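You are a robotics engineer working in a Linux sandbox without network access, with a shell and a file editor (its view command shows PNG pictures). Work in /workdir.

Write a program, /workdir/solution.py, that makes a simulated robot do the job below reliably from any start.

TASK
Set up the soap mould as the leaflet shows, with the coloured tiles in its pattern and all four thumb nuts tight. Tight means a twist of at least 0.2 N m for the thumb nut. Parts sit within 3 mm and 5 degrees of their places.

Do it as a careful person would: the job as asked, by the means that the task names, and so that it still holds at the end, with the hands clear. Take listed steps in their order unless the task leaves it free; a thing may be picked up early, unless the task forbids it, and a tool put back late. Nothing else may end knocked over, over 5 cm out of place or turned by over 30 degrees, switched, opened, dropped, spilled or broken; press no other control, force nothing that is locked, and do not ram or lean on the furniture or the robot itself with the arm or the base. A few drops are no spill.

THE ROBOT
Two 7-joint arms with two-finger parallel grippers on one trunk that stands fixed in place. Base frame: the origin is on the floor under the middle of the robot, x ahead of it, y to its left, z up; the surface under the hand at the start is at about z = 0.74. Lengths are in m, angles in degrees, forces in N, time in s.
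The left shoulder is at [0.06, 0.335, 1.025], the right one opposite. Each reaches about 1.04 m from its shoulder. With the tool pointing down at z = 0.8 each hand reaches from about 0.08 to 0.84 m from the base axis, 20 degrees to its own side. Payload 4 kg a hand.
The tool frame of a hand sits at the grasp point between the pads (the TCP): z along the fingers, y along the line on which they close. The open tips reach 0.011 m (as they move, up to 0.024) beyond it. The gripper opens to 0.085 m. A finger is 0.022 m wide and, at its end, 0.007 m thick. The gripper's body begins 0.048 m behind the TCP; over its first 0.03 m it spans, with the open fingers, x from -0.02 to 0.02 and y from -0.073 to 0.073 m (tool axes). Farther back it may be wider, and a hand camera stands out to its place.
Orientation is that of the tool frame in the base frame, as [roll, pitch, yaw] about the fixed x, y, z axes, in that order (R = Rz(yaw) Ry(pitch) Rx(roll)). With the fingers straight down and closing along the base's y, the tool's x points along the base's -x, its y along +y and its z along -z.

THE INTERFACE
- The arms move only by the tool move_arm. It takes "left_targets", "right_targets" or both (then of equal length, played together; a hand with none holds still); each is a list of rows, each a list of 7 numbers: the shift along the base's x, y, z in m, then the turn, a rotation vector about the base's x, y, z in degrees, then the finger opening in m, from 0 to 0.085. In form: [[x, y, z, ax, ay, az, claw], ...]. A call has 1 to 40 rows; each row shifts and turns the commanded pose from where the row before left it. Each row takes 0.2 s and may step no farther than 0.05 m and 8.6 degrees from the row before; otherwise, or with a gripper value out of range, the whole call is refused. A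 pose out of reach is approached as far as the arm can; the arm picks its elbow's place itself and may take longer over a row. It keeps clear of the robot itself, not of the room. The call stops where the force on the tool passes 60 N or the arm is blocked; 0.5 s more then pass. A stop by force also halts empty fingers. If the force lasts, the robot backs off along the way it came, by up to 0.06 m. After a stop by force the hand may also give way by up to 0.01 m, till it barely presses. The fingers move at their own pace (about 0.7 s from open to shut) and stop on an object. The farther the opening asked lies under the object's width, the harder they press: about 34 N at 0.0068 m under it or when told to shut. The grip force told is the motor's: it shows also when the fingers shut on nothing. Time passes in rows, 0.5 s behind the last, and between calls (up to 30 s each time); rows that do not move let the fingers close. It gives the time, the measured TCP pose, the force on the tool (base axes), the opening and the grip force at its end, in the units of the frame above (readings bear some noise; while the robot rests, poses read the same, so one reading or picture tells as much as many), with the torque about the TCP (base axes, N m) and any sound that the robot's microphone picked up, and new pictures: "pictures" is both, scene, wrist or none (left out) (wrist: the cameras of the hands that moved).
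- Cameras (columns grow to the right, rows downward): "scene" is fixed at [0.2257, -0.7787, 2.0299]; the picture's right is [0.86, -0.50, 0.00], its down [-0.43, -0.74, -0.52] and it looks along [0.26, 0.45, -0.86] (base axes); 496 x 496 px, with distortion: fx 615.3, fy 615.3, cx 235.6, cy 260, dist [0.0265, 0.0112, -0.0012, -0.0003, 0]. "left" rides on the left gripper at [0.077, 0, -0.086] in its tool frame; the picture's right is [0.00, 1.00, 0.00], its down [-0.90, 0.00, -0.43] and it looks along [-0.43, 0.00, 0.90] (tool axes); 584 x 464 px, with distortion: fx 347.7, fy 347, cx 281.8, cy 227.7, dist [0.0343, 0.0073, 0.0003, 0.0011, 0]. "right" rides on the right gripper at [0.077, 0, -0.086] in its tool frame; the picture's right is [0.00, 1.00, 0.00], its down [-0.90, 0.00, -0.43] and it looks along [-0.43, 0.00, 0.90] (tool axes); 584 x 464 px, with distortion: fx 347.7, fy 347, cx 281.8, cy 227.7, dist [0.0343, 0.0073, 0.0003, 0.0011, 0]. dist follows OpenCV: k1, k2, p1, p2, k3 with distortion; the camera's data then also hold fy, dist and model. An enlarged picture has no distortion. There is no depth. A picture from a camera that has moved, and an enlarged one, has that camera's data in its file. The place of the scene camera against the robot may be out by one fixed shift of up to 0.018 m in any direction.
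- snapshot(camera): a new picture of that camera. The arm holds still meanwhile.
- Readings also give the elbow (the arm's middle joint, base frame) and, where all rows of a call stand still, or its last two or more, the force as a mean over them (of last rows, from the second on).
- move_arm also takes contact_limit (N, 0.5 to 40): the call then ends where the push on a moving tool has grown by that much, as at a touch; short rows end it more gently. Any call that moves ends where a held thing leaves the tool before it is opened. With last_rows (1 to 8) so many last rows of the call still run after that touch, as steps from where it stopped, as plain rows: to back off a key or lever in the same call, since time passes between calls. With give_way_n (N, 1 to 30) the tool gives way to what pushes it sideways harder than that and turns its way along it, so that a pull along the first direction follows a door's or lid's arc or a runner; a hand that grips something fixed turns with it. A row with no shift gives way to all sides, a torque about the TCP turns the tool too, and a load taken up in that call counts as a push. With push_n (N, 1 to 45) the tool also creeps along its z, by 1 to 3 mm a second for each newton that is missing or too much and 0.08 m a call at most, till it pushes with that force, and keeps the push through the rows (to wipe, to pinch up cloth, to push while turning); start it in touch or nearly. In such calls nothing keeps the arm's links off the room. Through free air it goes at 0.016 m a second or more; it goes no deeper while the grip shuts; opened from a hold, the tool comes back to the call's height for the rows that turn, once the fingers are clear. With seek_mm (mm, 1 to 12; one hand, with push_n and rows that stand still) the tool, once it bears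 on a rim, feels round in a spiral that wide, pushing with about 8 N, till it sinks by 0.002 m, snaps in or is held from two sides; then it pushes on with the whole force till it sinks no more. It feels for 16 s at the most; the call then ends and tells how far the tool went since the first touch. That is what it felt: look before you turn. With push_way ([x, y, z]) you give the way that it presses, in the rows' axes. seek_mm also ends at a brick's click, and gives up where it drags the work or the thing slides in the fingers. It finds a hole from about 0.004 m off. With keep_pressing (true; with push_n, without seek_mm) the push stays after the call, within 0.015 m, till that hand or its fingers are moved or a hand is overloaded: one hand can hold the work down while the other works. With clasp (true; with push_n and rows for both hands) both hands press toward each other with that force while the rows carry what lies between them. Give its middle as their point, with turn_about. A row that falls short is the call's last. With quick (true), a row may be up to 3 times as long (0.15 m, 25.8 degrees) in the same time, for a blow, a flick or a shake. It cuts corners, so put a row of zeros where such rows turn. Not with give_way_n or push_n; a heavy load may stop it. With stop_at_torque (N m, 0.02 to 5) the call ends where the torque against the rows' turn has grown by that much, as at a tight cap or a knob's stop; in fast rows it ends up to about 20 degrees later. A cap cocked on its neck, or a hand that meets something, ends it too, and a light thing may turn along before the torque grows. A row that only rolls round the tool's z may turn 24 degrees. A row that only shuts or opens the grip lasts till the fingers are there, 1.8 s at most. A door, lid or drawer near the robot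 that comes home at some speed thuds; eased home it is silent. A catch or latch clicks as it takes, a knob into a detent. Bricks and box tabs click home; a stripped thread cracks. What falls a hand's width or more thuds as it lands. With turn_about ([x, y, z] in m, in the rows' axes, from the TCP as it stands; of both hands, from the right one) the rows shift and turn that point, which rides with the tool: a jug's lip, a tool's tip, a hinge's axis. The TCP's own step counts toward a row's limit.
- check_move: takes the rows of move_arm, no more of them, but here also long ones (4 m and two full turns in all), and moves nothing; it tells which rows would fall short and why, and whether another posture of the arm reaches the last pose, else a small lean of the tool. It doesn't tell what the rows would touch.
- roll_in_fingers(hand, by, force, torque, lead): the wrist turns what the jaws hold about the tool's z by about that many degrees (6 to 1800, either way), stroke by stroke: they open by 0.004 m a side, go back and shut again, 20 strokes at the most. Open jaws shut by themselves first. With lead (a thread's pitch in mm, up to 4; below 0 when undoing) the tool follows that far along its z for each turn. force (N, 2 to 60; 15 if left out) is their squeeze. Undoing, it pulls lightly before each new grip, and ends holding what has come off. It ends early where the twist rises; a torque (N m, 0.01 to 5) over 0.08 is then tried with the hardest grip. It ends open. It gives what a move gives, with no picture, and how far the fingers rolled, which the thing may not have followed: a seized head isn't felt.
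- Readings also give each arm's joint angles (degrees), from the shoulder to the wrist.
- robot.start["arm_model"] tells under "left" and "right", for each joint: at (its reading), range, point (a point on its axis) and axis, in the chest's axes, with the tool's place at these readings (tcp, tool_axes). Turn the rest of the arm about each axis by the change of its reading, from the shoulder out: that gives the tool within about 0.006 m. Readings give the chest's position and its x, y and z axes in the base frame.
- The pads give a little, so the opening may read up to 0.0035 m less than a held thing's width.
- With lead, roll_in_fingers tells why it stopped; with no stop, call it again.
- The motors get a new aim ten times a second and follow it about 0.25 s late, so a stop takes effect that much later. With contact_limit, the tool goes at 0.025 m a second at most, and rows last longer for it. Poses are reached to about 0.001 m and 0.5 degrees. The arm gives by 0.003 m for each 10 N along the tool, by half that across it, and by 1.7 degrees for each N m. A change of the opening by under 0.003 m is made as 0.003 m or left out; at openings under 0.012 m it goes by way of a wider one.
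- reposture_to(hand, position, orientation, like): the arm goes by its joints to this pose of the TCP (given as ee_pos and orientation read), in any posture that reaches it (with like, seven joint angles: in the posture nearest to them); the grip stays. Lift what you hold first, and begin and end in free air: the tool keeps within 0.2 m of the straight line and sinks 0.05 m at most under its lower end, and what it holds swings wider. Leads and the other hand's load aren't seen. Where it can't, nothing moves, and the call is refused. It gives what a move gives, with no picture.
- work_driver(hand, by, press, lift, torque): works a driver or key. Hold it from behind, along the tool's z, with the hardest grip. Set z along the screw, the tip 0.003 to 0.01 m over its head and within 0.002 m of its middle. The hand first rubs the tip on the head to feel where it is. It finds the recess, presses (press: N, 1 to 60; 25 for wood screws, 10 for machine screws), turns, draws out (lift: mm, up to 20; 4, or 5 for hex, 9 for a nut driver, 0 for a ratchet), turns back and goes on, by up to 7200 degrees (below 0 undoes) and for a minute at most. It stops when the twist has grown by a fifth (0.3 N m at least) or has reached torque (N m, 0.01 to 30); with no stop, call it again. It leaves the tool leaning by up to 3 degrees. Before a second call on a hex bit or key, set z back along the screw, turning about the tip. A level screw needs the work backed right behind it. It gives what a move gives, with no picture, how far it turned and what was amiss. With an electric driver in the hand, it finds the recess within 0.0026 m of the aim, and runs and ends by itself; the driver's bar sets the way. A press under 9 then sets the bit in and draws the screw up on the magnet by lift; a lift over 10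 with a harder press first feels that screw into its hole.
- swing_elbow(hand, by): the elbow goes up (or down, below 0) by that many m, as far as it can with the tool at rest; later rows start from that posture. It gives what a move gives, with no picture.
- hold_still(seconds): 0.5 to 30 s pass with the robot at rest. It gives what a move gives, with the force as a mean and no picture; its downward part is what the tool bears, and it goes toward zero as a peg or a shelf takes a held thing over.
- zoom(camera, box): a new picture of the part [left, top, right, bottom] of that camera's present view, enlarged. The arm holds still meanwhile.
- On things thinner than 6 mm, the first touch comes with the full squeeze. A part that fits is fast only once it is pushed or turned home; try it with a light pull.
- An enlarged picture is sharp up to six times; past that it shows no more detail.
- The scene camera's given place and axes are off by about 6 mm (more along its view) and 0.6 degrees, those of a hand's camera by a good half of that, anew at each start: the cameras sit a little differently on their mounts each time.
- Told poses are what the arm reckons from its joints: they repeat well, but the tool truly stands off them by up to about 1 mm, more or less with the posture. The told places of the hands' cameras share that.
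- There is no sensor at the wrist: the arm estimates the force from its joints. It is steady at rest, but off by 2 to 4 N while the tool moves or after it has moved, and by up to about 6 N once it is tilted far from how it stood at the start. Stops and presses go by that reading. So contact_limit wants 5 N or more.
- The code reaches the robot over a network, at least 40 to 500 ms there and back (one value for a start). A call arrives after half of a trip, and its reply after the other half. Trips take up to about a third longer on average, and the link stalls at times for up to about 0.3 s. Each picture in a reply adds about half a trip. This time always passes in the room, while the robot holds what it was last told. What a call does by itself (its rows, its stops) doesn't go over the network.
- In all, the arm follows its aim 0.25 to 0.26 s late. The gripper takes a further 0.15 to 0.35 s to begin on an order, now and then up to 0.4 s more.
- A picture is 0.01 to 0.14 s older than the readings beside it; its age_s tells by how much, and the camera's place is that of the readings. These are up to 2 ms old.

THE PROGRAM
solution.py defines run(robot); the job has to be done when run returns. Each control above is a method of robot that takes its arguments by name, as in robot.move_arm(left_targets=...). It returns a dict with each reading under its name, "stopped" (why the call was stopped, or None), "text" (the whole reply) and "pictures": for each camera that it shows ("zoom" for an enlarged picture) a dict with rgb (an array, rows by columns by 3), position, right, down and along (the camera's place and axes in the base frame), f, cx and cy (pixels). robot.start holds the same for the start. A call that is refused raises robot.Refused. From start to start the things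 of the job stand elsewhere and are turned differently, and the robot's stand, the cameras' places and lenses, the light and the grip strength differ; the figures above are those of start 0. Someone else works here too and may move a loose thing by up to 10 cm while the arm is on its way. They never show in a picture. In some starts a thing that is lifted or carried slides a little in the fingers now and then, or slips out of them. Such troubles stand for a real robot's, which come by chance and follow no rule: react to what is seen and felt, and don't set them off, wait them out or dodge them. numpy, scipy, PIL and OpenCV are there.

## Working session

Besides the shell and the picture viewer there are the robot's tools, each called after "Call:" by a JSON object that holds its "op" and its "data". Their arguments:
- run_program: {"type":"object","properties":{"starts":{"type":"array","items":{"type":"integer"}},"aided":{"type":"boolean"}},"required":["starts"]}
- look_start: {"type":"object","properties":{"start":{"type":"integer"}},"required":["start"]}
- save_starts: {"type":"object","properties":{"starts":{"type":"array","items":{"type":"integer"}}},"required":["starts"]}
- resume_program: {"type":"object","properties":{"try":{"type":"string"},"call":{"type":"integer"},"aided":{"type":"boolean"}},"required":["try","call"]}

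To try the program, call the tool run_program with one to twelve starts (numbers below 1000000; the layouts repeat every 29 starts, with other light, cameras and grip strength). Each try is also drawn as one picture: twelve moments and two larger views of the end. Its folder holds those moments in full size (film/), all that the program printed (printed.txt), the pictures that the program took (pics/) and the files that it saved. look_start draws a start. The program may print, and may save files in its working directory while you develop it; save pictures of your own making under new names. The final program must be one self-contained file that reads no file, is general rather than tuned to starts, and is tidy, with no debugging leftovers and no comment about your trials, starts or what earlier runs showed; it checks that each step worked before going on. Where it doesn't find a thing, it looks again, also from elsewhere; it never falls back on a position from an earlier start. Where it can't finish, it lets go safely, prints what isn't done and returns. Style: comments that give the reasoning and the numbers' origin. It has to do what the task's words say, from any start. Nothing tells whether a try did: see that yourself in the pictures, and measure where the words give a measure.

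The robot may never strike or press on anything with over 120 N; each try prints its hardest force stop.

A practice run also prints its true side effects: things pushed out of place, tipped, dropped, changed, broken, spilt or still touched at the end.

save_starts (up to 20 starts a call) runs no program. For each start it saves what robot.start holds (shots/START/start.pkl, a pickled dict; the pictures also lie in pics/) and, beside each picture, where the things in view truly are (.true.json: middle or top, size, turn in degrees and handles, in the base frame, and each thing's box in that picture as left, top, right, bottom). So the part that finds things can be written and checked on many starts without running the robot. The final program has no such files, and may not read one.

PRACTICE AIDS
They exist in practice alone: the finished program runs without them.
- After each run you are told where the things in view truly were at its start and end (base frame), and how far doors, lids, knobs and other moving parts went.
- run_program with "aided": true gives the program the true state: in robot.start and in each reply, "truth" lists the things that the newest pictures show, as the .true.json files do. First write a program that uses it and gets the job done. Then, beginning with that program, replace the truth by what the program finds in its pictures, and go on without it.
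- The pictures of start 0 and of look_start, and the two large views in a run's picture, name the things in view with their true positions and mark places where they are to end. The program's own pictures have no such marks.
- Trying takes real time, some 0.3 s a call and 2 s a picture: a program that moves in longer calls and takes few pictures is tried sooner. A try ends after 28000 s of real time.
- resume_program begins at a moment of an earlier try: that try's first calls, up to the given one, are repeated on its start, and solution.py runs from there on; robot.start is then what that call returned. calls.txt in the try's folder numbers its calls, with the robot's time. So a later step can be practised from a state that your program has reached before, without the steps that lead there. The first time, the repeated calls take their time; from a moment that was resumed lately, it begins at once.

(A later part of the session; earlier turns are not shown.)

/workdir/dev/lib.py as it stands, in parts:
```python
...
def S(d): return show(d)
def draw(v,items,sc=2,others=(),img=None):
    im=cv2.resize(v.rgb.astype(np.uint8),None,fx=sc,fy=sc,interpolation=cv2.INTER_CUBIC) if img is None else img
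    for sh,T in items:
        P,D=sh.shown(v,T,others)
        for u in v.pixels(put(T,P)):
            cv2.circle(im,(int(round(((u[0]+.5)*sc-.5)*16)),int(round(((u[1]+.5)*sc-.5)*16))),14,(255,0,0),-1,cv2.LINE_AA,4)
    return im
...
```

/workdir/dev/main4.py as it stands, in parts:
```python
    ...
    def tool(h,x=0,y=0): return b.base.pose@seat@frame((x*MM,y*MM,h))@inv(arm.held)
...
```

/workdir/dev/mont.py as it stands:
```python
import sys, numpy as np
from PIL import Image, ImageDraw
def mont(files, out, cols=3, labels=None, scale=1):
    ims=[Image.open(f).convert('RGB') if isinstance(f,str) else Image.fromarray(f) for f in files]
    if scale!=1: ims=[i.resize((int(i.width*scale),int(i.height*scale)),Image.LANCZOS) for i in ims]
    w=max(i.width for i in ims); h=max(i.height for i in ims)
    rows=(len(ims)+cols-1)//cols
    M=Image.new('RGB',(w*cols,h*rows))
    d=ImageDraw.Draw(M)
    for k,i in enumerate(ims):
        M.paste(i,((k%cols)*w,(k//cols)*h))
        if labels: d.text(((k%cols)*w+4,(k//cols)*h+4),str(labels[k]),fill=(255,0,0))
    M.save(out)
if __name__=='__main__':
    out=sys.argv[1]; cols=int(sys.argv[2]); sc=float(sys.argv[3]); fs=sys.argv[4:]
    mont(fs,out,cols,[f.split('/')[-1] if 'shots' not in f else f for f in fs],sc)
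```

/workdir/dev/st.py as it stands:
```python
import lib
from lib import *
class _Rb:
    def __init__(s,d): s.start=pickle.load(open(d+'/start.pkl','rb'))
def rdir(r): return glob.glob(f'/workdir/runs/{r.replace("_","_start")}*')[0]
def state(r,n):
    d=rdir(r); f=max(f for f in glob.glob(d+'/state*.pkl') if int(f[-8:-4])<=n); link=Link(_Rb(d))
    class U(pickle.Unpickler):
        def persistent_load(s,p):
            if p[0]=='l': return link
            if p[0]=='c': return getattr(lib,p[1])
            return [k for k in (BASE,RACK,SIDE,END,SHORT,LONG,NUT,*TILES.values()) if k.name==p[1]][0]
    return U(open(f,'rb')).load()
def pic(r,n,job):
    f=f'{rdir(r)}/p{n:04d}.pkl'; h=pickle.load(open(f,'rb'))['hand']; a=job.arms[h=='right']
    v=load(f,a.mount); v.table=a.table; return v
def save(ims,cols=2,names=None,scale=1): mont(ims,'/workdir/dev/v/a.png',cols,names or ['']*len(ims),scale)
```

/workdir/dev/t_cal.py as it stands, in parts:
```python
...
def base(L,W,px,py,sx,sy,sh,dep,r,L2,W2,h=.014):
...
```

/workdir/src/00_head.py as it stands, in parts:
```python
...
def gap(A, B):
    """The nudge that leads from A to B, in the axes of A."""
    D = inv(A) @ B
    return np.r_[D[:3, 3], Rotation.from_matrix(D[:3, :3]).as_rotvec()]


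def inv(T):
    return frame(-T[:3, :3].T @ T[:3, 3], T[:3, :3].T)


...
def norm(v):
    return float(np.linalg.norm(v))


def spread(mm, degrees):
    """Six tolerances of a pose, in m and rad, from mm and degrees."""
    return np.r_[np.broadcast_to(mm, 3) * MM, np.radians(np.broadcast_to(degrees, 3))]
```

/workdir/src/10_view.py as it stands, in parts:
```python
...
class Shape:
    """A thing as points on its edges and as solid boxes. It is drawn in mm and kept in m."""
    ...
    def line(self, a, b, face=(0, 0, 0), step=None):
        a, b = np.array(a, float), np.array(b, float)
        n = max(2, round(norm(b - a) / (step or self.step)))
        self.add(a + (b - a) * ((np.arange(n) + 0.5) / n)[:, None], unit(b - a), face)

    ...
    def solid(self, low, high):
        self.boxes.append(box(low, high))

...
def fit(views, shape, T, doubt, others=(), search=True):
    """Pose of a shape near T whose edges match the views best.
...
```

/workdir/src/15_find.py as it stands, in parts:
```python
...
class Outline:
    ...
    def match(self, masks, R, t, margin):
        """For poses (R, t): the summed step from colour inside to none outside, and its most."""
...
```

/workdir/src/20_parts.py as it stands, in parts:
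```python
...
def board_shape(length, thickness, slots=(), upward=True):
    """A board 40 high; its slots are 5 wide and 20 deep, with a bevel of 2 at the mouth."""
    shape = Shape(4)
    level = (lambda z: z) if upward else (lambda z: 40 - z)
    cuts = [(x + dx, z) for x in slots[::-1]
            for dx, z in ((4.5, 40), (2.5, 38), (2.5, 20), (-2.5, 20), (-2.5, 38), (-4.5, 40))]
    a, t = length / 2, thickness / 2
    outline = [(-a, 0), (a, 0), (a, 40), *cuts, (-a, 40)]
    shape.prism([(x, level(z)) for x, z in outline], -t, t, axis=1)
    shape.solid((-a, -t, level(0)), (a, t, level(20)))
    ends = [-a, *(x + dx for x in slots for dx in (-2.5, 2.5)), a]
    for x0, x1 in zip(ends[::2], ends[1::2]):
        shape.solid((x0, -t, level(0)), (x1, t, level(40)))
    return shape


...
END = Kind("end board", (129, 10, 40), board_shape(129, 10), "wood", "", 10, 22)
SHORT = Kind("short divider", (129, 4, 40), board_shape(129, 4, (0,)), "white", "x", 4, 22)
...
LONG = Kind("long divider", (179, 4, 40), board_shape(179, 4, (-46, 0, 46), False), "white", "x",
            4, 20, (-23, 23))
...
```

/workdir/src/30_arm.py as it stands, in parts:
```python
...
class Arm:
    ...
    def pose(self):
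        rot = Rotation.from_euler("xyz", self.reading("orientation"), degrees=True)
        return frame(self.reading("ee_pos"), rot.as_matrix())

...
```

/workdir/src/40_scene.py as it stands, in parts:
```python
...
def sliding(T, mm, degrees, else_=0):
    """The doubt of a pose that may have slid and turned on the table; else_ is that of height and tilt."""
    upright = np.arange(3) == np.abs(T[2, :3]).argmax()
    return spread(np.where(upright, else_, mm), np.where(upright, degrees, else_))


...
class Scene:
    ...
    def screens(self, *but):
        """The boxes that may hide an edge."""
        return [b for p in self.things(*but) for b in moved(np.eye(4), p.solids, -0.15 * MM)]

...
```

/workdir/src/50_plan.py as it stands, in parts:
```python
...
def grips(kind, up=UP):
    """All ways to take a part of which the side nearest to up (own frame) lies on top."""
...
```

```bash
cd /workdir; dev/lg 021_55 70 104 190 | grep -v settle | head -80
```

```text
70 t=155.8 {right: 3} -> [0.4327, 0.0217, 0.8578] [179.8, 0.6, 81.8] F[0.1, 0.6, -0.4] w0.0307 g0.0  
71 t=155.8 snapshot {camera: right} -> [0.4327, 0.0217, 0.8578] [179.8, 0.6, 81.8] F[0.1, 0.6, -0.4] w0.0307 g0.0 
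   # base [-0.03, -0.25, 0.08, 0.0, 0.0, -0.01] 0.9819 720
   # seated green tile [0.57, -0.24, 0.64, -0.08, -0.57, -0.07] 1.0 115
   # checkpoint 71
   # ===== pick pink tile right 0 True 0.02
72 t=159.3 {right: 10} -> [0.4282, -0.2385, 0.8585] [-179.9, 0.1, 33.7] F[1.1, 1.0, 0.9] w0.0335 g0.1 
73 t=159.3 snapshot {camera: right} -> [0.4282, -0.2385, 0.8585] [-179.9, 0.1, 33.7] F[1.1, 1.0, 0.9] w0.0335 g0.1 
   # sight [-0.81, -0.16, 0.0, 0.0, 0.0, 0.02] [0.94]
74 t=161.1 {right: 2} -> [0.4295, -0.2385, 0.8071] [-179.9, 0.2, 33.2] F[-0.3, -0.3, -0.5] w0.0341 g0.0  
75 t=163.2 {right: 1, contact_limit: 10} -> [0.4282, -0.2388, 0.773] [-179.9, 0.2, 33.2] F[0.1, 1.0, 2.6] w0.0335 g0.1  
76 t=164.9 {right: 1} -> [0.428, -0.2388, 0.7729] [-179.9, 0.2, 33.2] F[0.0, 1.2, 2.6] w0.0201 g22.6 
   # grip 0.0201 [-0.33, -0.19, -0.2, 0.1, -0.2, 0.18]
77 t=166.3 {right: 3} -> [0.428, -0.239, 0.7937] [-179.9, 0.2, 33.3] F[0.3, -0.2, -1.9] w0.0133 g1.8  
78 t=167.1 {right: 13} -> [0.4278, -0.2391, 0.7962] [-179.9, 0.2, 33.2] F[-0.6, -0.2, -1.6] w0.0 g18.9 stopped in row 1 (right hand): the held thing left the tool
   # TROUBLE the pink tile slipped out of the right hand
79 t=168.6 {right: 2} -> [0.4278, -0.2391, 0.8592] [-179.9, 0.1, 33.2] F[0.4, 0.2, 0.5] w0.0 g18.2  
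80 t=173.2 {right: 19} -> [0.4483, -0.1931, 1.011] [-169.1, -10.5, 149.0] F[0.3, -1.1, -0.7] w0.0853 g0.1 
81 t=173.2 snapshot {camera: right} -> [0.4483, -0.1931, 1.011] [-169.1, -10.5, 149.0] F[0.3, -1.1, -0.7] w0.0853 g0.1 
82 t=178.2 {right: 18} -> [0.5427, -0.1934, 0.987] [-176.0, 14.1, 30.4] F[-0.2, -0.2, 1.4] w0.0853 g0.1 
83 t=178.2 snapshot {camera: right} -> [0.5427, -0.1934, 0.987] [-176.0, 14.1, 30.4] F[-0.2, -0.2, 1.4] w0.0853 g0.1 
84 t=183.2 {right: 18} -> [0.496, -0.2775, 1.0051] [165.4, -3.6, -89.4] F[-0.3, 0.4, 0.2] w0.0853 g0.0 
85 t=185.1 swing_elbow {hand: right, by: 0.3} -> [0.4961, -0.2776, 1.0051] [165.4, -3.6, -89.4] F[-0.3, -2.4, 0.6] w0.0853 g0.1  {right hand out of reach, approached as far as the arm can: r
   # elbow [20.4, 31.5, 21.6, 74.9, -7.5, 90.3, -89.2] [8.52, 30.93, 0.0, 74.16, 1.46, 89.87, -98.58]
86 t=185.1 snapshot {camera: right} -> [0.4961, -0.2776, 1.0051] [165.4, -3.6, -89.4] F[-0.3, -2.4, 0.6] w0.0853 g0.1 
   #     flips pink tile [0.92, 0.81]
   #     flips pink tile [0.92, 0.79]
   #   found pink tile 0.9207 0.9242 [0.43, -0.24, 0.74]
   # ===== pick pink tile right 0 True 0.02
87 t=191.2 {right: 20} -> [0.4283, -0.2382, 0.8581] [179.8, 0.2, 33.5] F[1.0, 2.1, 0.8] w0.0341 g0.1 
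88 t=191.2 snapshot {camera: right} -> [0.4283, -0.2382, 0.8581] [179.8, 0.2, 33.5] F[1.0, 2.1, 0.8] w0.0341 g0.1 
   # sight [0.46, -0.23, 0.0, 0.0, 0.0, -0.21] [0.91]
89 t=192.9 {right: 2} -> [0.428, -0.2392, 0.8076] [-179.8, -0.1, 33.4] F[0.4, 1.9, 0.8] w0.0341 g0.1  
90 t=195.2 {right: 1, contact_limit: 10} -> [0.4287, -0.2388, 0.7725] [-179.9, -0.1, 33.4] F[1.0, 0.4, 1.2] w0.0341 g0.1  
91 t=196.8 {right: 1} -> [0.4287, -0.2389, 0.7727] [-179.9, -0.1, 33.4] F[0.9, 0.2, 1.1] w0.0 g18.7 
   # grip 0.0 [0.14, 0.25, 0.0, 0.1, 0.1, -0.05]
92 t=198.4 {right: 1} -> [0.4287, -0.2389, 0.7727] [-179.9, -0.1, 33.4] F[0.9, 0.3, 1.0] w0.0341 g0.0 
   # TROUBLE the pink tile is not between the fingers
93 t=199.7 {right: 2} -> [0.428, -0.2388, 0.8596] [-179.9, -0.3, 33.5] F[0.1, 1.2, -2.3] w0.0341 g0.0  
94 t=204.4 {right: 19} -> [0.4484, -0.1923, 1.0111] [-169.3, -10.7, 149.0] F[0.4, 0.3, -1.1] w0.0853 g0.0 
95 t=206.2 swing_elbow {hand: right, by: 0.3} -> [0.4484, -0.1925, 1.0113] [-169.3, -10.6, 149.0] F[-0.4, 0.6, 0.1] w0.0853 g0.1  {right hand out of reach, approached as far as the arm can: 
   # elbow [6.6, 28.5, -19.5, 79.0, 6.5, 88.8, 123.9] [19.27, 27.19, 0.0, 79.26, -1.17, 88.53, 130.91]
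96 t=206.2 snapshot {camera: right} -> [0.4484, -0.1925, 1.0113] [-169.3, -10.6, 149.0] F[-0.4, 0.6, 0.1] w0.0853 g0.1 
97 t=211.2 {right: 18} -> [0.5427, -0.1931, 0.987] [-175.9, 14.6, 30.5] F[-0.2, -0.3, 0.4] w0.0853 g0.1 
98 t=211.2 snapshot {camera: right} -> [0.5427, -0.1931, 0.987] [-175.9, 14.6, 30.5] F[-0.2, -0.3, 0.4] w0.0853 g0.1 
99 t=216.2 {right: 18} -> [0.4969, -0.2773, 1.0048] [165.3, -3.9, -89.5] F[1.8, 1.1, -0.1] w0.0853 g0.0 
100 t=218.0 swing_elbow {hand: right, by: 0.3} -> [0.497, -0.2774, 1.0049] [165.4, -3.9, -89.5] F[0.0, -0.8, -0.8] w0.0853 g0.0  {right hand out of reach, approached as far as the arm can: r
   # elbow [20.2, 31.6, 21.1, 74.7, -7.1, 90.4, -89.7] [8.68, 31.1, 0.0, 73.93, 1.68, 89.98, -98.91]
101 t=218.0 snapshot {camera: right} -> [0.497, -0.2774, 1.0049] [165.4, -3.9, -89.5] F[0.0, -0.8, -0.8] w0.0853 g0.0 
   #     flips pink tile [0.97]
   #   found pink tile 0.9207 0.9724 [0.47, -0.2, 0.74]
   # ===== pick pink tile right 0 True 0.02
102 t=223.6 {right: 20} -> [0.4697, -0.2035, 0.8589] [180.0, -0.1, 33.8] F[1.4, 0.6, 1.3] w0.0341 g0.2 
103 t=223.6 snapshot {camera: right} -> [0.4697, -0.2035, 0.8589] [180.0, -0.1, 33.8] F[1.4, 0.6, 1.3] w0.0341 g0.2 
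   # sight [0.02, -0.35, 0.0, 0.0, 0.0, 0.23] [0.97]
104 t=225.3 {right: 2} -> [0.4712, -0.2035, 0.8069] [-179.9, 0.0, 33.7] F[-0.3, 1.7, 0.6] w0.0341 g0.1  
```

```bash
cd /workdir; for r in 53 54 55 58 71 73; do echo == $r; grep -E '# (sight|grip) |=====' runs/021_start$r/calls.log | sed 's/===== pick//' | tr -d '#\n' | sed 's/   */ /g; s/ \(grooved\|end\|short\|long\|thumb\|pink\|yellow\|green\|blue\) /\n\1 /g' | grep -E '^(grooved|end|short|long)' | cut -c1-170; done
```

```text
== 53
grooved side left 0 True 0.02 sight [0.06, 0.5, 0.0, 0.0, 0.0, -0.12] [1.0, 0.71] grip 0.0201 [-0.57, 0.97, 0.0, 0.4, 0.1, -0.03]
grooved side left 0 True 0.02 sight [-0.16, -0.4, 0.0, 0.0, 0.0, -0.02] [0.98, 0.72] grip 0.0201 [-0.21, 0.3, 0.3, 0.2, 0.2, -0.02]
end board left 0 True 0.01 sight [-0.95, -0.1, 0.0, 0.0, 0.0, 0.02] [1.0] grip 0.0099 [-0.65, -0.14, 3.04, -0.0, 0.2, 0.25]
end board left 0 True 0.01 sight [-0.26, -0.05, 0.0, -0.0, -0.0, 0.0] [0.99] grip 0.0099 [-1.05, 0.88, 2.34, -0.1, 0.1, -0.06]
short divider left 0 True 0.004 sight [0.47, -0.01, 0.0, 0.0, 0.0, -0.01] [1.0] grip 0.0042 [-1.29, -0.76, 0.92, 0.1, -0.1, -0.32]
short divider left 0 True 0.004 sight [1.06, 4.08, 0.0, 0.0, 0.0, 0.24] [0.93] grip 0.0042 [0.28, -0.41, 0.12, 0.1, -0.3, -0.03]
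short divider left 0 True 0.004 sight [-5.28, 4.35, 0.0, 0.0, 0.0, 0.64] [0.92] grip 0.0042 [-0.06, 0.31, 1.02, -0.0, 0.0, -0.35]
short divider right 0 False 0.04 sight [0.35, -0.0, -0.93, -0.0, 0.33, -0.0] [1.0] grip 0.0 [0.7, 0.76, -4.32, -0.0, -0.0, 0.03]
short divider left 0 False 0.04 sight [-0.1, 0.0, -0.08, 0.0, -0.09, -0.0] [0.89] grip 0.0399 [-0.58, 0.16, -0.42, -0.1, 0.1, 0.1]
short divider right 0 False 0.04 sight [1.27, 0.0, -0.39, -0.0, 0.28, 0.0] [1.0] grip 0.0 [0.46, 0.03, -0.32, 0.2, -0.4, 0.1]
short divider left 0 False 0.04 sight [0.16, 0.0, 0.24, 0.0, 0.05, 0.0] [0.97] grip 0.0399 [0.42, -0.39, -0.42, 0.3, 0.1, -0.22]
short divider right 0 False 0.04 sight [-0.85, 0.0, -0.34, 0.0, -0.21, 0.0] [0.98] grip 0.0399 [0.43, 0.57, -0.02, -0.0, 0.0, -0.2] grip 0.0042 [0.11, 0.06, -0.22, 0.07, 
long divider left 0 True 0.004 sight [2.75, -0.56, 0.0, 0.0, 0.0, 0.29] [1.0] grip 0.0042 [0.45, -1.06, 0.92, -0.0, -0.1, -0.15]
== 54
grooved side left 0 True 0.02 sight [0.18, -0.31, 0.0, 0.0, 0.0, -0.16] [1.0, 0.69] grip 0.0201 [0.53, 0.85, -0.2, -0.1, 0.1, 0.15]
grooved side left 0 True 0.02 sight [0.27, 0.53, 0.0, 0.0, 0.0, -0.1] [0.98, 0.69] grip 0.0201 [0.53, -0.33, -0.3, 0.2, -0.0, -0.41]
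end board right 0 True 0.01 sight [0.68, 1.12, -0.0, 0.0, 0.0, 0.01] [1.0] grip 0.0099 [0.23, -0.3, -0.46, -0.1, -0.2, -0.04]
end board left 0 True 0.01 sight [-0.81, 0.09, 0.0, 0.0, -0.0, 0.02] [1.0] grip 0.0099 [-0.46, 0.54, 0.44, 0.1, -0.0, -0.19]
short divider left 0 True 0.004 sight [-0.26, -0.23, 0.0, 0.0, 0.0, -0.14] [1.0] grip 0.0039 [-0.22, 0.98, -0.18, 0.4, -0.1, -0.11]
short divider left 0 True 0.004 sight [-0.45, -0.39, 0.0, 0.0, 0.0, -0.08] [1.0] grip 0.0039 [-0.33, 0.11, -0.28, 0.2, 0.3, -0.06]
short divider left 0 True 0.004 sight [-0.91, -0.34, 0.0, 0.0, 0.0, -0.01] [0.98] grip 0.0039 [0.4, 0.23, 0.92, 0.2, -0.2, -0.09]
long divider left 0 True 0.004 sight [-0.32, 0.59, 0.0, 0.0, 0.0, -0.11] [1.0] grip 0.0039 [0.06, -0.26, 0.62, -0.2, -0.0, 0.16] ===== slide [-0.04, 0.0, 0.0] []
== 55
grooved side right 0 True 0.02 sight [-1.38, -0.99, 0.0, 0.0, 0.0, -0.31] [0.98, 0.69] grip 0.0201 [-0.21, 0.46, 0.5, 0.0, 0.3, -0.2]
grooved side left 12 True 0.02 sight [-0.79, -0.56, 0.0, 0.0, 0.0, -0.1] [0.99, 0.67] grip 0.0201 [0.5, 0.76, 0.06, -0.05, 0.0, 0.24]
end board left 0 True 0.01 sight [-0.91, -0.07, -0.0, 0.0, -0.0, -0.09] [1.0] grip 0.0099 [-0.35, 0.52, 0.74, -0.0, -0.0, -0.38]
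end board left 0 True 0.01 sight [-1.41, -0.69, 0.0, 0.0, 0.0, -0.17] [0.91] grip 0.0099 [-0.48, -0.07, 1.18, 0.27, 0.48, -0.26]
short divider left 0 True 0.004 sight [-0.52, -1.56, 0.0, 0.0, 0.0, 0.05] [0.99] grip 0.004 [-0.98, -0.1, 1.02, 0.1, 0.2, 0.13]
short divider left 0 True 0.004 sight [-0.52, -1.64, 0.0, 0.0, 0.0, 0.08] [1.0] grip 0.004 [-0.32, -0.18, 0.22, 0.0, -0.4, 0.04]
short divider left 0 True 0.004 sight [-0.31, -1.47, 0.0, 0.0, 0.0, 0.26] [0.97] grip 0.004 [-0.38, -0.45, 0.32, 0.2, -0.0, -0.26]
long divider left 0 True 0.004 sight [-1.05, 0.47, 0.0, 0.0, 0.0, 0.1] [1.0] grip 0.004 [-0.16, 0.21, -0.28, 0.1, 0.1, 0.08]
== 58
grooved side left 0 True 0.02 sight [0.8, 0.22, 0.0, 0.0, 0.0, -0.05] [0.99, 0.71] grip 0.0199 [-0.25, -0.73, -0.7, -0.0, -0.2, -0.05]
grooved side left 0 True 0.02 sight [0.12, -0.09, 0.0, 0.0, 0.0, -0.04] [0.98, 0.73] grip 0.0199 [-0.47, -0.42, -0.7, 0.0, 0.2, -0.03]
end board left 12 True 0.01 sight [-0.81, -0.09, 0.0, -0.0, 0.0, 0.17] [0.97] grip 0.0101 [0.08, 0.58, -0.3, -0.15, -0.1, -0.23]
end board left 12 True 0.01 sight [0.33, 0.07, 0.0, -0.0, 0.0, -0.03] [0.99]
end board left 12 True 0.01 sight [0.46, -0.06, 0.0, -0.0, 0.0, -0.04] [0.99]
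end board left 12 True 0.01 sight [0.51, -0.33, 0.0, -0.0, -0.0, 0.09] [0.97]
end board left 12 True 0.01 sight [0.58, -0.29, 0.0, -0.0, 0.0, -0.12] [0.97] grip 0.0101 [-0.65, 0.12, 0.36, 0.05, 0.1, -0.26]
short divider left 0 True 0.004 sight [0.39, 0.42, 0.0, 0.0, 0.0, -0.06] [1.0] grip 0.0039 [0.74, -0.19, -1.08, 0.3, 0.0, 0.05]
short divider left 0 True 0.004 sight [0.28, 0.26, 0.0, 0.0, 0.0, 0.11] [1.0] grip 0.0039 [-0.48, -0.7, -0.28, 0.0, 0.1, -0.01]
short divider left 0 True 0.004 sight [0.24, 0.43, 0.0, 0.0, 0.0, -0.07] [1.0] grip 0.0039 [0.41, -0.12, 0.52, -0.0, -0.2, -0.3]
long divider left 0 True 0.004 sight [-0.44, -0.05, 0.0, 0.0, 0.0, -0.03] [1.0] grip 0.0039 [-0.03, 0.89, 0.12, -0.2, -0.1, 0.06] ===== slide [0.0, 0.04, 0.0] []
== 71
grooved side left 0 True 0.02 sight [0.14, -0.01, 0.0, 0.0, 0.0, 0.01] [0.99, 0.71] grip 0.0199 [-0.03, 0.46, -0.4, 0.1, -0.0, -0.15]
grooved side left 0 True 0.02 sight [-0.88, 0.01, 0.0, 0.0, 0.0, 0.0] [0.99, 0.7] grip 0.0199 [0.03, 0.65, 0.0, -0.0, -0.1, -0.0]
grooved side right 36 True 0.02 sight [0.97, 0.38, 0.0, 0.0, 0.0, -0.02] [0.98, 0.66] grip 0.0199 [-0.09, 0.26, 0.25, 0.05, 0.1, 0.21]
end board left 24 True 0.01 sight [0.47, -0.08, -0.0, -0.0, -0.0, -0.06] [1.0] grip 0.0101 [0.07, -0.38, 0.04, 0.23, -0.1, 0.15]
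end board left 24 True 0.01 sight [-0.01, -0.51, 0.0, 0.0, -0.0, 0.03] [1.0] grip 0.0101 [-0.07, -1.83, 1.84, -0.27, -0.22, 0.01]
short divider left 12 True 0.004 sight [0.16, 0.51, 0.0, 0.0, 0.0, -0.1] [0.98] grip 0.0039 [0.23, -0.46, 0.12, -0.05, -0.1, 0.25]
short divider left 12 True 0.004 sight [0.13, 0.86, 0.0, 0.0, 0.0, -0.15] [0.98] grip 0.0039 [0.77, -0.2, -0.59, -0.03, 0.2, 0.13]
short divider left 12 True 0.004 sight [0.6, 1.0, 0.0, 0.0, 0.0, -0.1] [0.98] grip 0.0039 [-0.45, 0.18, 0.07, -0.11, -0.0, 0.03]
long divider left 12 True 0.004 sight [0.38, -0.13, 0.0, 0.0, 0.0, -0.01] [1.0] grip 0.0039 [0.3, -0.23, -0.58, 0.03, 0.0, -0.14] ===== slide [-0.1, -0.12, 0.0] []
== 73
grooved side left 0 True 0.02 sight [-2.22, 0.84, 0.0, 0.0, 0.0, -0.23] [0.98, 0.67] grip 0.0201 [0.62, 0.04, -0.6, 0.0, 0.1, -0.02]
grooved side left 0 True 0.02 sight [2.25, -1.16, 0.0, 0.0, 0.0, -0.21] [0.98, 0.7] grip 0.0201 [-0.14, -0.66, -0.1, 0.1, -0.2, -0.37]
end board left 0 True 0.01 sight [0.15, 0.52, 0.0, 0.0, 0.0, 0.14] [0.97] grip 0.0099 [-0.19, 0.49, 0.04, 0.2, 0.2, -0.22]
end board left 0 False 0.04 sight [-0.22, 0.0, -0.21, -0.0, -0.05, 0.0] [0.89] grip 0.0401 [-1.1, 0.5, -0.12, 0.4, -0.3, -0.03] grip 0.0099 [0.42, 0.09, -0.48, 0.43, 0.47
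end board left 0 False 0.04 sight [-0.19, 0.0, -0.77, 0.0, -0.04, 0.0] [0.9] grip 0.0401 [-0.23, 0.7, -1.02, -0.0, 0.1, 0.0] grip 0.0099 [0.68, 0.16, -0.84, -0.07, 0.25, 
short divider left 0 True 0.004 sight [-0.82, -1.01, 0.0, 0.0, 0.0, -0.02] [0.76] grip 0.0041 [-0.58, 0.31, 1.12, -0.1, -0.1, 0.05]
short divider left 0 True 0.004 sight [-0.55, -0.99, 0.0, 0.0, 0.0, 0.04] [0.73] grip 0.0041 [0.41, 0.1, 0.12, 0.3, 0.1, -0.17]
short divider left 0 True 0.004 sight [-0.61, -1.15, 0.0, 0.0, 0.0, 0.57] [0.81] grip 0.0041 [-1.09, 0.04, -0.08, -0.1, -0.5, -0.02]
long divider left 0 True 0.004 sight [-1.55, 0.55, 0.0, 0.0, 0.0, 0.09] [0.71] grip 0.0041 [0.3, 0.0, 0.02, 0.3, -0.2, -0.21]
```

```bash
cd /workdir; awk '/^[0-9]/{n=$1} /# sight/{print n,$0}' runs/021_start73/calls.log | tail -12; awk '/^[0-9]/{n=$1} /# (seated|base )/{print n,$0}' runs/021_start73/calls.log | tail -32 | cut -c1-120
```

```text
298    # sight [-0.82, -1.01, 0.0, 0.0, 0.0, -0.02] [0.76]
316    # sight [-0.55, -0.99, 0.0, 0.0, 0.0, 0.04] [0.73]
337    # sight [-0.61, -1.15, 0.0, 0.0, 0.0, 0.57] [0.81]
357    # sight [-1.55, 0.55, 0.0, 0.0, 0.0, 0.09] [0.71]
378    # sight [-0.24, 0.54, 0.0, 0.0, 0.0, 0.0] [0.64]
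391    # sight [1.05, 0.63, 0.0, 0.0, 0.0, 0.0] [0.75]
421    # sight [-0.77, -0.14, 0.0, 0.0, 0.0, 0.0] [0.92]
436    # sight [0.06, -0.45, 0.0, 0.0, 0.0, 0.0] [0.93]
450    # sight [-0.36, 0.97, 0.0, 0.0, 0.0, 0.0] [0.88]
477    # sight [-0.1, -0.35, 0.0, 0.0, 0.0, 0.0] [0.96]
490    # sight [-0.03, 0.88, 0.0, 0.0, 0.0, 0.0] [0.81]
525    # sight [0.02, 0.23, 0.0, 0.0, 0.0, 0.0] [0.97]
239    # base [-0.34, 0.55, -0.43, 0.0, 0.0, -0.01] 0.9067 1222
253    # base [-0.3, -0.24, 0.79, 0.0, 0.0, -0.08] 0.8905 2383
253    # seated end board [0.42, -0.82, -0.9, -0.38, 0.04, -0.08] 1.0 170
281    # base [0.12, -0.45, -0.11, 0.0, 0.0, -0.21] 0.8773 1345
295    # base [0.06, 0.09, 0.19, 0.0, 0.0, 0.08] 0.8802 2863
295    # seated end board [0.36, 1.19, -0.6, -0.66, 0.0, -0.0] 0.9941 169
304    # base [-0.04, -0.18, -0.59, 0.0, 0.0, -0.1] 0.8674 1546
314    # base [-0.27, -0.17, 0.19, 0.0, 0.0, -0.02] 0.8419 3011
314    # seated short divider [0.7, -0.33, -0.13, 0.06, -0.27, 0.05] 0.9312 189
322    # base [0.04, -0.18, -0.7, 0.0, 0.0, -0.02] 0.8622 1582
335    # base [0.02, 0.25, 0.74, 0.0, 0.0, 0.01] 0.8623 2694
335    # seated short divider [0.27, 0.24, -0.2, -0.31, -0.32, 0.0] 0.854 226
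343    # base [-0.0, -0.23, -0.2, 0.0, 0.0, 0.07] 0.8142 1383
354    # base [0.26, 0.04, 0.49, 0.0, 0.0, 0.1] 0.8169 2632
354    # seated short divider [-0.14, 0.24, -0.25, -0.65, 0.16, -0.02] 0.9283 223
364    # base [0.74, 0.25, -0.31, 0.0, 0.0, -0.1] 0.8055 1013
376    # base [0.84, 0.23, 0.28, 0.0, 0.0, -0.04] 0.834 2205
376    # seated long divider [0.11, -0.35, 0.25, -0.73, -0.04, 0.01] 0.8383 303
397    # base [-0.16, -0.89, -0.31, 0.0, 0.0, -0.07] 0.8934 544
407    # base [0.04, 0.35, -0.34, 0.0, 0.0, 0.03] 0.8743 517
418    # base [-0.8, -0.46, 0.25, 0.0, 0.0, 0.06] 0.8337 2062
418    # seated thumb nut [-0.19, 0.21, -0.33, 0.0, 0.0, 0.0] 0.8523 149
457    # base [-0.66, 1.32, -0.62, 0.0, 0.0, -0.13] 0.8575 716
464    # base [0.12, 0.63, 0.05, 0.0, 0.0, 0.09] 0.904 604
475    # base [0.19, -0.18, -0.19, 0.0, 0.0, -0.16] 0.9227 2056
475    # seated thumb nut [0.2, -0.1, 0.29, 0.0, 0.0, 0.0] 0.9799 149
496    # base [1.18, -0.98, 0.56, 0.0, 0.0, 0.27] 0.7897 975
503    # base [0.04, -0.25, -0.17, 0.0, 0.0, -0.11] 0.8983 639
515    # base [-0.61, -0.47, 0.66, 0.0, 0.0, -0.06] 0.8946 1841
515    # seated thumb nut [-0.99, 0.57, -0.93, 0.0, 0.0, 0.0] 0.8784 148
542    # base [0.41, 1.52, 0.3, 0.0, 0.0, -0.13] 0.7475 693
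550    # base [0.59, 2.31, -1.03, 0.0, 0.0, -0.99] 0.4519 675
```

```bash
cd /workdir/dev; cat > t_s73.py <<'E'
from st import *
job=state('021_73',296)
ims=[]
for n,kind in ((298,SHORT),(357,LONG)):
    job=state('021_73',n); v=pic('021_73',n,job)
    ps=[p for p in job.parts if p.kind is kind and p.seat is None]
    im=np.clip(v.rgb,0,255).astype(np.uint8)
    ims.append(im[...,::-1].copy())
    for p in ps:
        T,share,c=fit([v],kind.shape,p.pose,sliding(p.pose,5,3),job.screens(p)); print(n,share,c,np.round(gap(p.pose,T)[:3]*1e3,1))
save([i[...,::-1] for i in ims],2,scale=1.4)
E
python t_s73.py; grep -n "def draw" -A14 lib.py
```

```text
298 0.9383561643835616 146 [-0.5 -1.1  0. ]
298 0.9439252336448598 107 [-0.6 -1.2  0. ]
298 0.7572815533980582 103 [-0.8 -1.   0. ]
357 0.7142857142857143 154 [-1.6  0.5  0. ]
14:def draw(v,items,sc=2,others=(),img=None):
15-    im=cv2.resize(v.rgb.astype(np.uint8),None,fx=sc,fy=sc,interpolation=cv2.INTER_CUBIC) if img is None else img
16-    for sh,T in items:
17-        P,D=sh.shown(v,T,others)
18-        for u in v.pixels(put(T,P)):
19-            cv2.circle(im,(int(round(((u[0]+.5)*sc-.5)*16)),int(round(((u[1]+.5)*sc-.5)*16))),14,(255,0,0),-1,cv2.LINE_AA,4)
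20-    return im
21-def bundle(obs,make,x0,sig,iters=(4,3,2,1.5,1,1),verbose=True,names=None):
22-    """obs: list of views; make(x)-> list per view of (shape,T,camera pose). shape point count must be constant in x"""
23-    x=np.array(x0,float); sig=np.array(sig,float)
24-    for win in iters:
25-        cur=make(x); data=[]
26-        for v,(sh,T,cam) in zip(obs,cur):
27-            v.pose=cam; pr=Probe(v,sh,T,(),10)
28-            idx=[np.argmin(np.abs(sh.points-p).sum(1)) for p in pr.P]
```

View /workdir/dev/v/a.png

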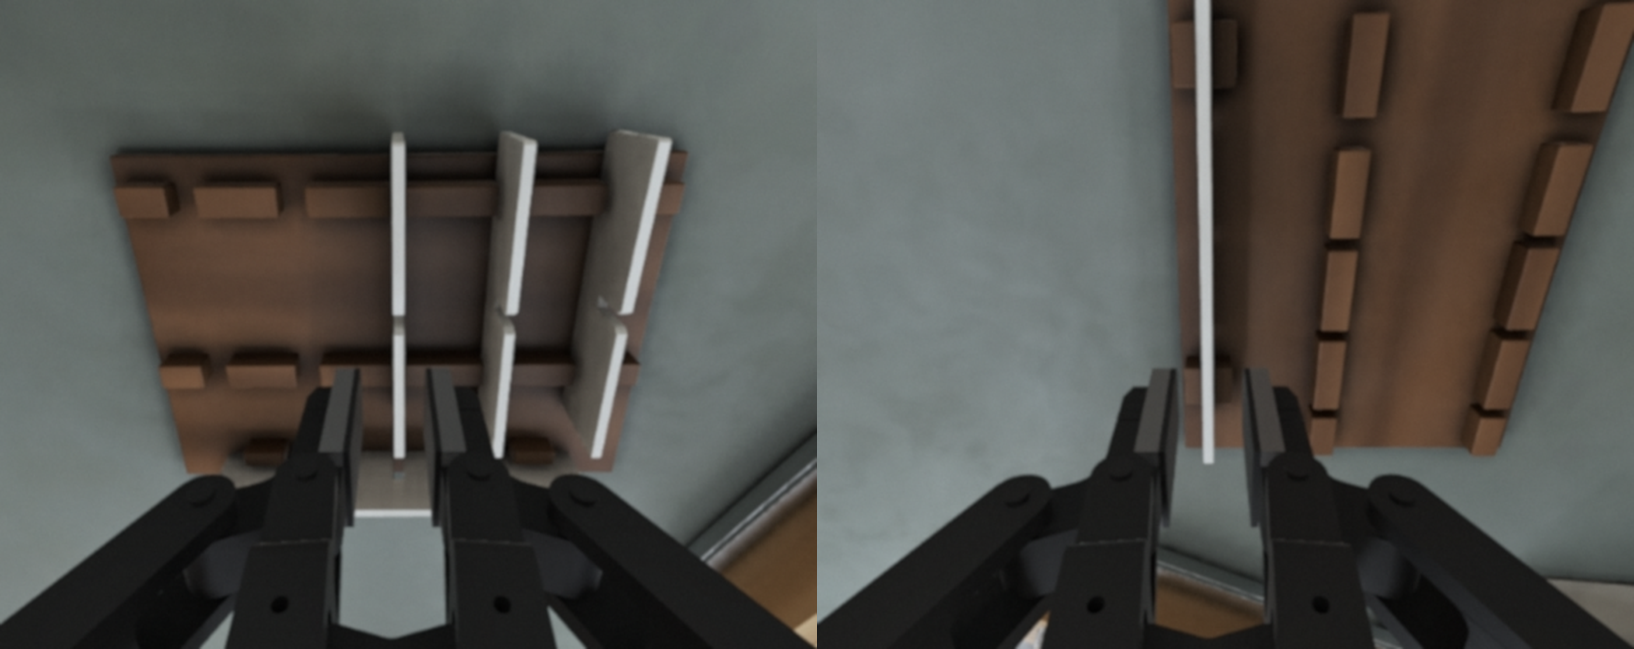

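```bash
cd /workdir; awk '/^[0-9]/{n=$1} /set down/{print n,$0}' runs/021_start*/calls.log; n=$(awk '/^[0-9]/{n=$1} /set down short/{print n; exit}' runs/021_start53/calls.log); dev/lg 021_53 $((n-3)) $((n+8)) 190
```

```text
320    # set down short divider [0.46, 0.26, 0.74] 0.0
372    # set down short divider [0.46, 0.24, 0.74] 0.0
407    # set down short divider [0.46, 0.24, 0.74] 180.0
504    # set down thumb nut [0.48, -0.12, 0.74] 0.0
417    # set down thumb nut [0.48, -0.12, 0.74] 0.0
460    # set down thumb nut [0.48, -0.12, 0.74] 90.0
382    # set down thumb nut [0.48, -0.12, 0.74] 30.0
411    # set down thumb nut [0.42, -0.18, 0.74] 0.0
105    # set down green tile [0.54, -0.18, 0.74] 120.0
126    # set down green tile [0.52, -0.12, 0.74] 0.0
170    # set down yellow tile [0.52, -0.12, 0.74] 0.0
222    # set down grooved side [0.54, 0.22, 0.74] 90.0
481    # set down thumb nut [0.48, -0.12, 0.74] 0.0
550    # set down thumb nut [0.38, 0.14, 0.74] 0.0
317 t=599.9 {left: 2} -> [0.4916, 0.0981, 0.8537] [-179.8, 0.0, -82.7] F[-0.8, -2.4, -0.5] w0.0042 g39.7  
318 t=603.3 {left: 14, contact_limit: 7} -> [0.4916, 0.0985, 0.8331] [-179.8, 0.0, -82.7] F[-1.0, -1.7, 0.6] w0.0042 g40.2  
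   # land False -3.1 [-1.0, -1.7, 0.6]
319 t=609.5 {left: 28} -> [0.4931, 0.099, 0.8322] [-179.9, -0.3, -82.9] F[-1.1, 1.9, 2.9] w0.0042 g40.0  
   # swept -4.0 0.8157 [-1.1, 1.9, 2.9]
320 t=610.8 {left: 8, contact_limit: 10} -> [0.4938, 0.0994, 0.8316] [-180.0, -0.5, -82.7] F[-1.9, 0.0, 2.7] w0.0042 g40.3 stopped in row 3 (left hand): the force on the tool changed by as m
   # bottom True 35.4 [-1.9, 0.0, 2.7]
   # TROUBLE the short divider does not go in
   # set down short divider [0.46, 0.26, 0.74] 0.0
321 t=614.9 {left: 17} -> [0.4603, 0.2601, 0.8757] [-179.9, 0.4, -0.1] F[-2.2, -2.4, -0.4] w0.0042 g40.4 
322 t=616.0 {left: 2} -> [0.4602, 0.2595, 0.8054] [180.0, 0.5, 0.3] F[-1.0, 0.0, 0.1] w0.0042 g40.1  
323 t=618.9 {left: 11, contact_limit: 8} -> [0.4607, 0.2593, 0.7821] [-179.9, 1.1, 0.3] F[0.0, 2.5, -0.2] w0.0042 g40.0 stopped in row 11 (left hand): the force on the tool changed by as muc
   # touch [0.76, 0.7, -0.9, 0.1, -1.1, -0.3]
324 t=620.1 {left: 1} -> [0.4604, 0.2592, 0.7829] [-179.7, 0.6, 0.3] F[0.0, 1.9, -0.7] w0.0179 g0.1 
325 t=621.3 {left: 3} -> [0.4602, 0.2596, 0.8592] [-179.8, 0.5, 0.3] F[-2.8, -1.6, -0.8] w0.0179 g0.0  
326 t=621.3 snapshot {camera: left} -> [0.4602, 0.2596, 0.8592] [-179.8, 0.5, 0.3] F[-2.8, -1.6, -0.8] w0.0179 g0.0 
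   # stands [-0.01, 6.65, 0.0, 0.0, 0.0, -1.19] 0.0594
327 t=625.5 {left: 16} -> [0.5286, 0.311, 1.0019] [-165.2, -2.5, 89.3] F[-2.8, -1.2, 1.1] w0.0851 g0.1 
328 t=626.9 swing_elbow {hand: left, by: 0.3} -> [0.5286, 0.3111, 1.0021] [-165.2, -2.5, 89.3] F[-2.0, -1.6, 1.1] w0.0851 g0.1  {left hand out of reach, approached as far as the arm can: row
   # elbow [8.8, 35.0, 10.3, 67.8, -3.2, 92.4, -88.9] [3.95, 35.08, 0.0, 67.42, 1.58, 92.43, -93.72]
```

```bash
cd /workdir; python - <<'E'
import re
def sub(f,a,b,c=1):
    s=open(f).read(); assert s.count(a)>=1,(f,a); open(f,'w').write(s.replace(a,b,c))
sub('src/20_parts.py','''    shape = Shape(4)
    level =''','''    shape = Shape(4, slack=2.2)     # seen edge-on, its upper and lower edges run together
    level =''')
sub('src/20_parts.py','''    shape.solid((-a, -t, level(0)), (a, t, level(20)))
''','''    # Only the short edges at its ends tell where it is along its length, so they get more points.
    for x, z in itertools.product((-a, a), (0, 40)):
        shape.line((x, 0.7 - t, z), (x, t - 0.7, z), step=t / 4)
    shape.solid((-a, -t, level(0)), (a, t, level(20)))
''')
E
cat dev/t_inh.py; cat dev/t_div.py
```

```text
from st import *
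import re,collections
out=collections.defaultdict(list)
for r in sys.argv[1:]:
    L=open(rdir(r)+'/calls.log').read().split('\n'); last=None; kind=None
    for i,l in enumerate(L):
        if re.match(r'\d+ t=\S+ snapshot',l): last=int(l.split()[0])
        if '===== pick' in l: kind=[k for k in (SIDE,END,SHORT,LONG,None) if k is None or k.name in l][0]
        if '# land' in l and kind:
            job=state(r,last); v=pic(r,last,job); slot=[s for s in job.slots if not s.done][0]
            c=[(v.tool@inv(g.tool),job.base.pose@seat) for g in grips(kind) if g.proper and not g.roll for seat in slot.seats]
            H,_=min(c,key=lambda q:norm(gap(*q)[[0,1]])+.2*norm(gap(*q)[3:]))
            H2,s,n=fit([v],kind.shape,H,spread((7,0.5,9),(0.5,3,0.5))); d=S(gap(H,H2))
            out[kind.name].append(f"{d[0]:.1f},{d[2]:.1f},{d[4]:.1f}({s:.2f})")
for k in out: print(k,' '.join(out[k]))
from st import *
r='021_53'; job=state(r,298); p=[p for p in job.parts if p.kind is SHORT and p.seat is None][0]
v=pic(r,298,job); T,s,n=fit([v],SHORT.shape,p.pose,sliding(p.pose,5,3),job.screens(p)); print(S(gap(p.pose,T)),s,n)
T2,s,n=fit([v],SHORT.shape,T,sliding(p.pose,5,3),job.screens(p)); print(S(gap(p.pose,T2)),s,n)
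g=[g for g in grips(SHORT) if g.proper and not g.lean and not g.roll]
w=pic(r,304,job); H=min((w.tool@inv(x.tool) for x in g[:2]),key=lambda H:0)
H2,s,n=fit([w],SHORT.shape,H,spread((8,1,6),(1,3,1))); print(S(gap(H,H2)),s,n)
a=draw(v,[(SHORT.shape,T)],3)[150:1050,690:990]; b=draw(w,[(SHORT.shape,H)],3)[180:1350,730:1030]; c=draw(w,[(SHORT.shape,H2)],3)[180:1350,730:1030]
im=np.zeros((1170,900,3),np.uint8); im[:900,:300]=a; im[:,300:600]=b; im[:,600:]=c
cv2.imwrite('v/a.png',np.rot90(im)[...,::-1])
```

```bash
cd /workdir/dev; sed -i 's/spread((7,0.5,9),(0.5,3,0.5))/spread((7,0.5,0.5),(0.3,0.5,0.3))/; s/{d\[0\]:.1f},{d\[2\]:.1f},{d\[4\]:.1f}/{d[0]:.1f}/' t_inh.py; python t_inh.py 021_53 021_54 021_55 021_58 021_71 021_73; python t_s73.py; python t_div.py
```

```text
grooved side 0.8(0.88) 0.3(0.91) -0.3(0.96) 0.3(0.97) -0.2(0.94) 0.3(0.94) -0.1(0.89) -0.4(0.84) 0.4(0.99) -0.2(0.92) 0.3(0.85) -2.3(0.60)
end board -4.1(0.86) -4.4(0.86) -1.4(0.93) 0.4(1.00) -4.3(0.98) -4.2(1.00) 5.2(0.99) 5.7(0.97) -0.6(1.00) -1.3(0.98) 0.0(1.00) -0.1(1.00)
short divider -0.8(0.97) -2.8(0.87) 5.7(1.00) -6.4(0.89) -0.3(0.94) -0.0(0.98) -0.1(1.00) 3.6(0.88) -5.1(0.99) -4.7(0.99) 4.2(0.96) 0.6(0.98) -4.4(0.88) 3.6(0.88) 5.5(0.86) 5.2(0.94) -6.0(0.85) -1.0(1.00) 0.2(0.98) -5.8(0.79)
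long divider -1.4(0.99) 3.1(1.00) 1.2(0.99) 9.0(0.93) 0.0(1.00) 4.6(0.90)
298 0.9813664596273292 161 [-0.5 -1.1  0. ]
298 0.9743589743589743 117 [-0.5 -1.2  0. ]
298 0.9915254237288136 118 [-0.8 -1.   0. ]
357 0.9622641509433962 159 [-1.6  0.5  0. ]
[-4.81  4.35  0.    0.    0.    0.64] 0.8583333333333333 120
[0.23 4.42 0.   0.   0.   0.54] 1.0 119
[-5.54  0.2  -1.36  0.08 -2.14 -0.05] 0.9875 80
```

```bash
cd /workdir/dev; cat > t_inh2.py <<'E'
from st import *
import re,collections
ims=[];names=[]
for r in sys.argv[1:]:
    L=open(rdir(r)+'/calls.log').read().split('\n'); last=None; kind=None
    for i,l in enumerate(L):
        if re.match(r'\d+ t=\S+ snapshot',l): last=int(l.split()[0])
        if '===== pick' in l: kind=[k for k in (END,SHORT,None) if k is None or k.name in l][0]
        if '# land' in l and kind and len(ims)<4:
            job=state(r,last); v=pic(r,last,job); slot=[s for s in job.slots if not s.done][0]
            c=[(v.tool@inv(g.tool),job.base.pose@seat) for g in grips(kind) if g.proper and not g.roll for seat in slot.seats]
            H,_=min(c,key=lambda q:norm(gap(*q)[[0,1]])+.2*norm(gap(*q)[3:]))
            H2,s,n=fit([v],kind.shape,H,spread((7,0.5,0.5),(0.3,0.5,0.3))); d=S(gap(H,H2))
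            ims.append(draw(v,[(kind.shape,H)],2)[100:900,440:740][...,::-1].copy()); names.append(f'{last} {d[0]:.1f}')
mont(ims,'v/a.png',4,names,1)
E
python t_inh2.py 021_53
```

```text
(no output)
```

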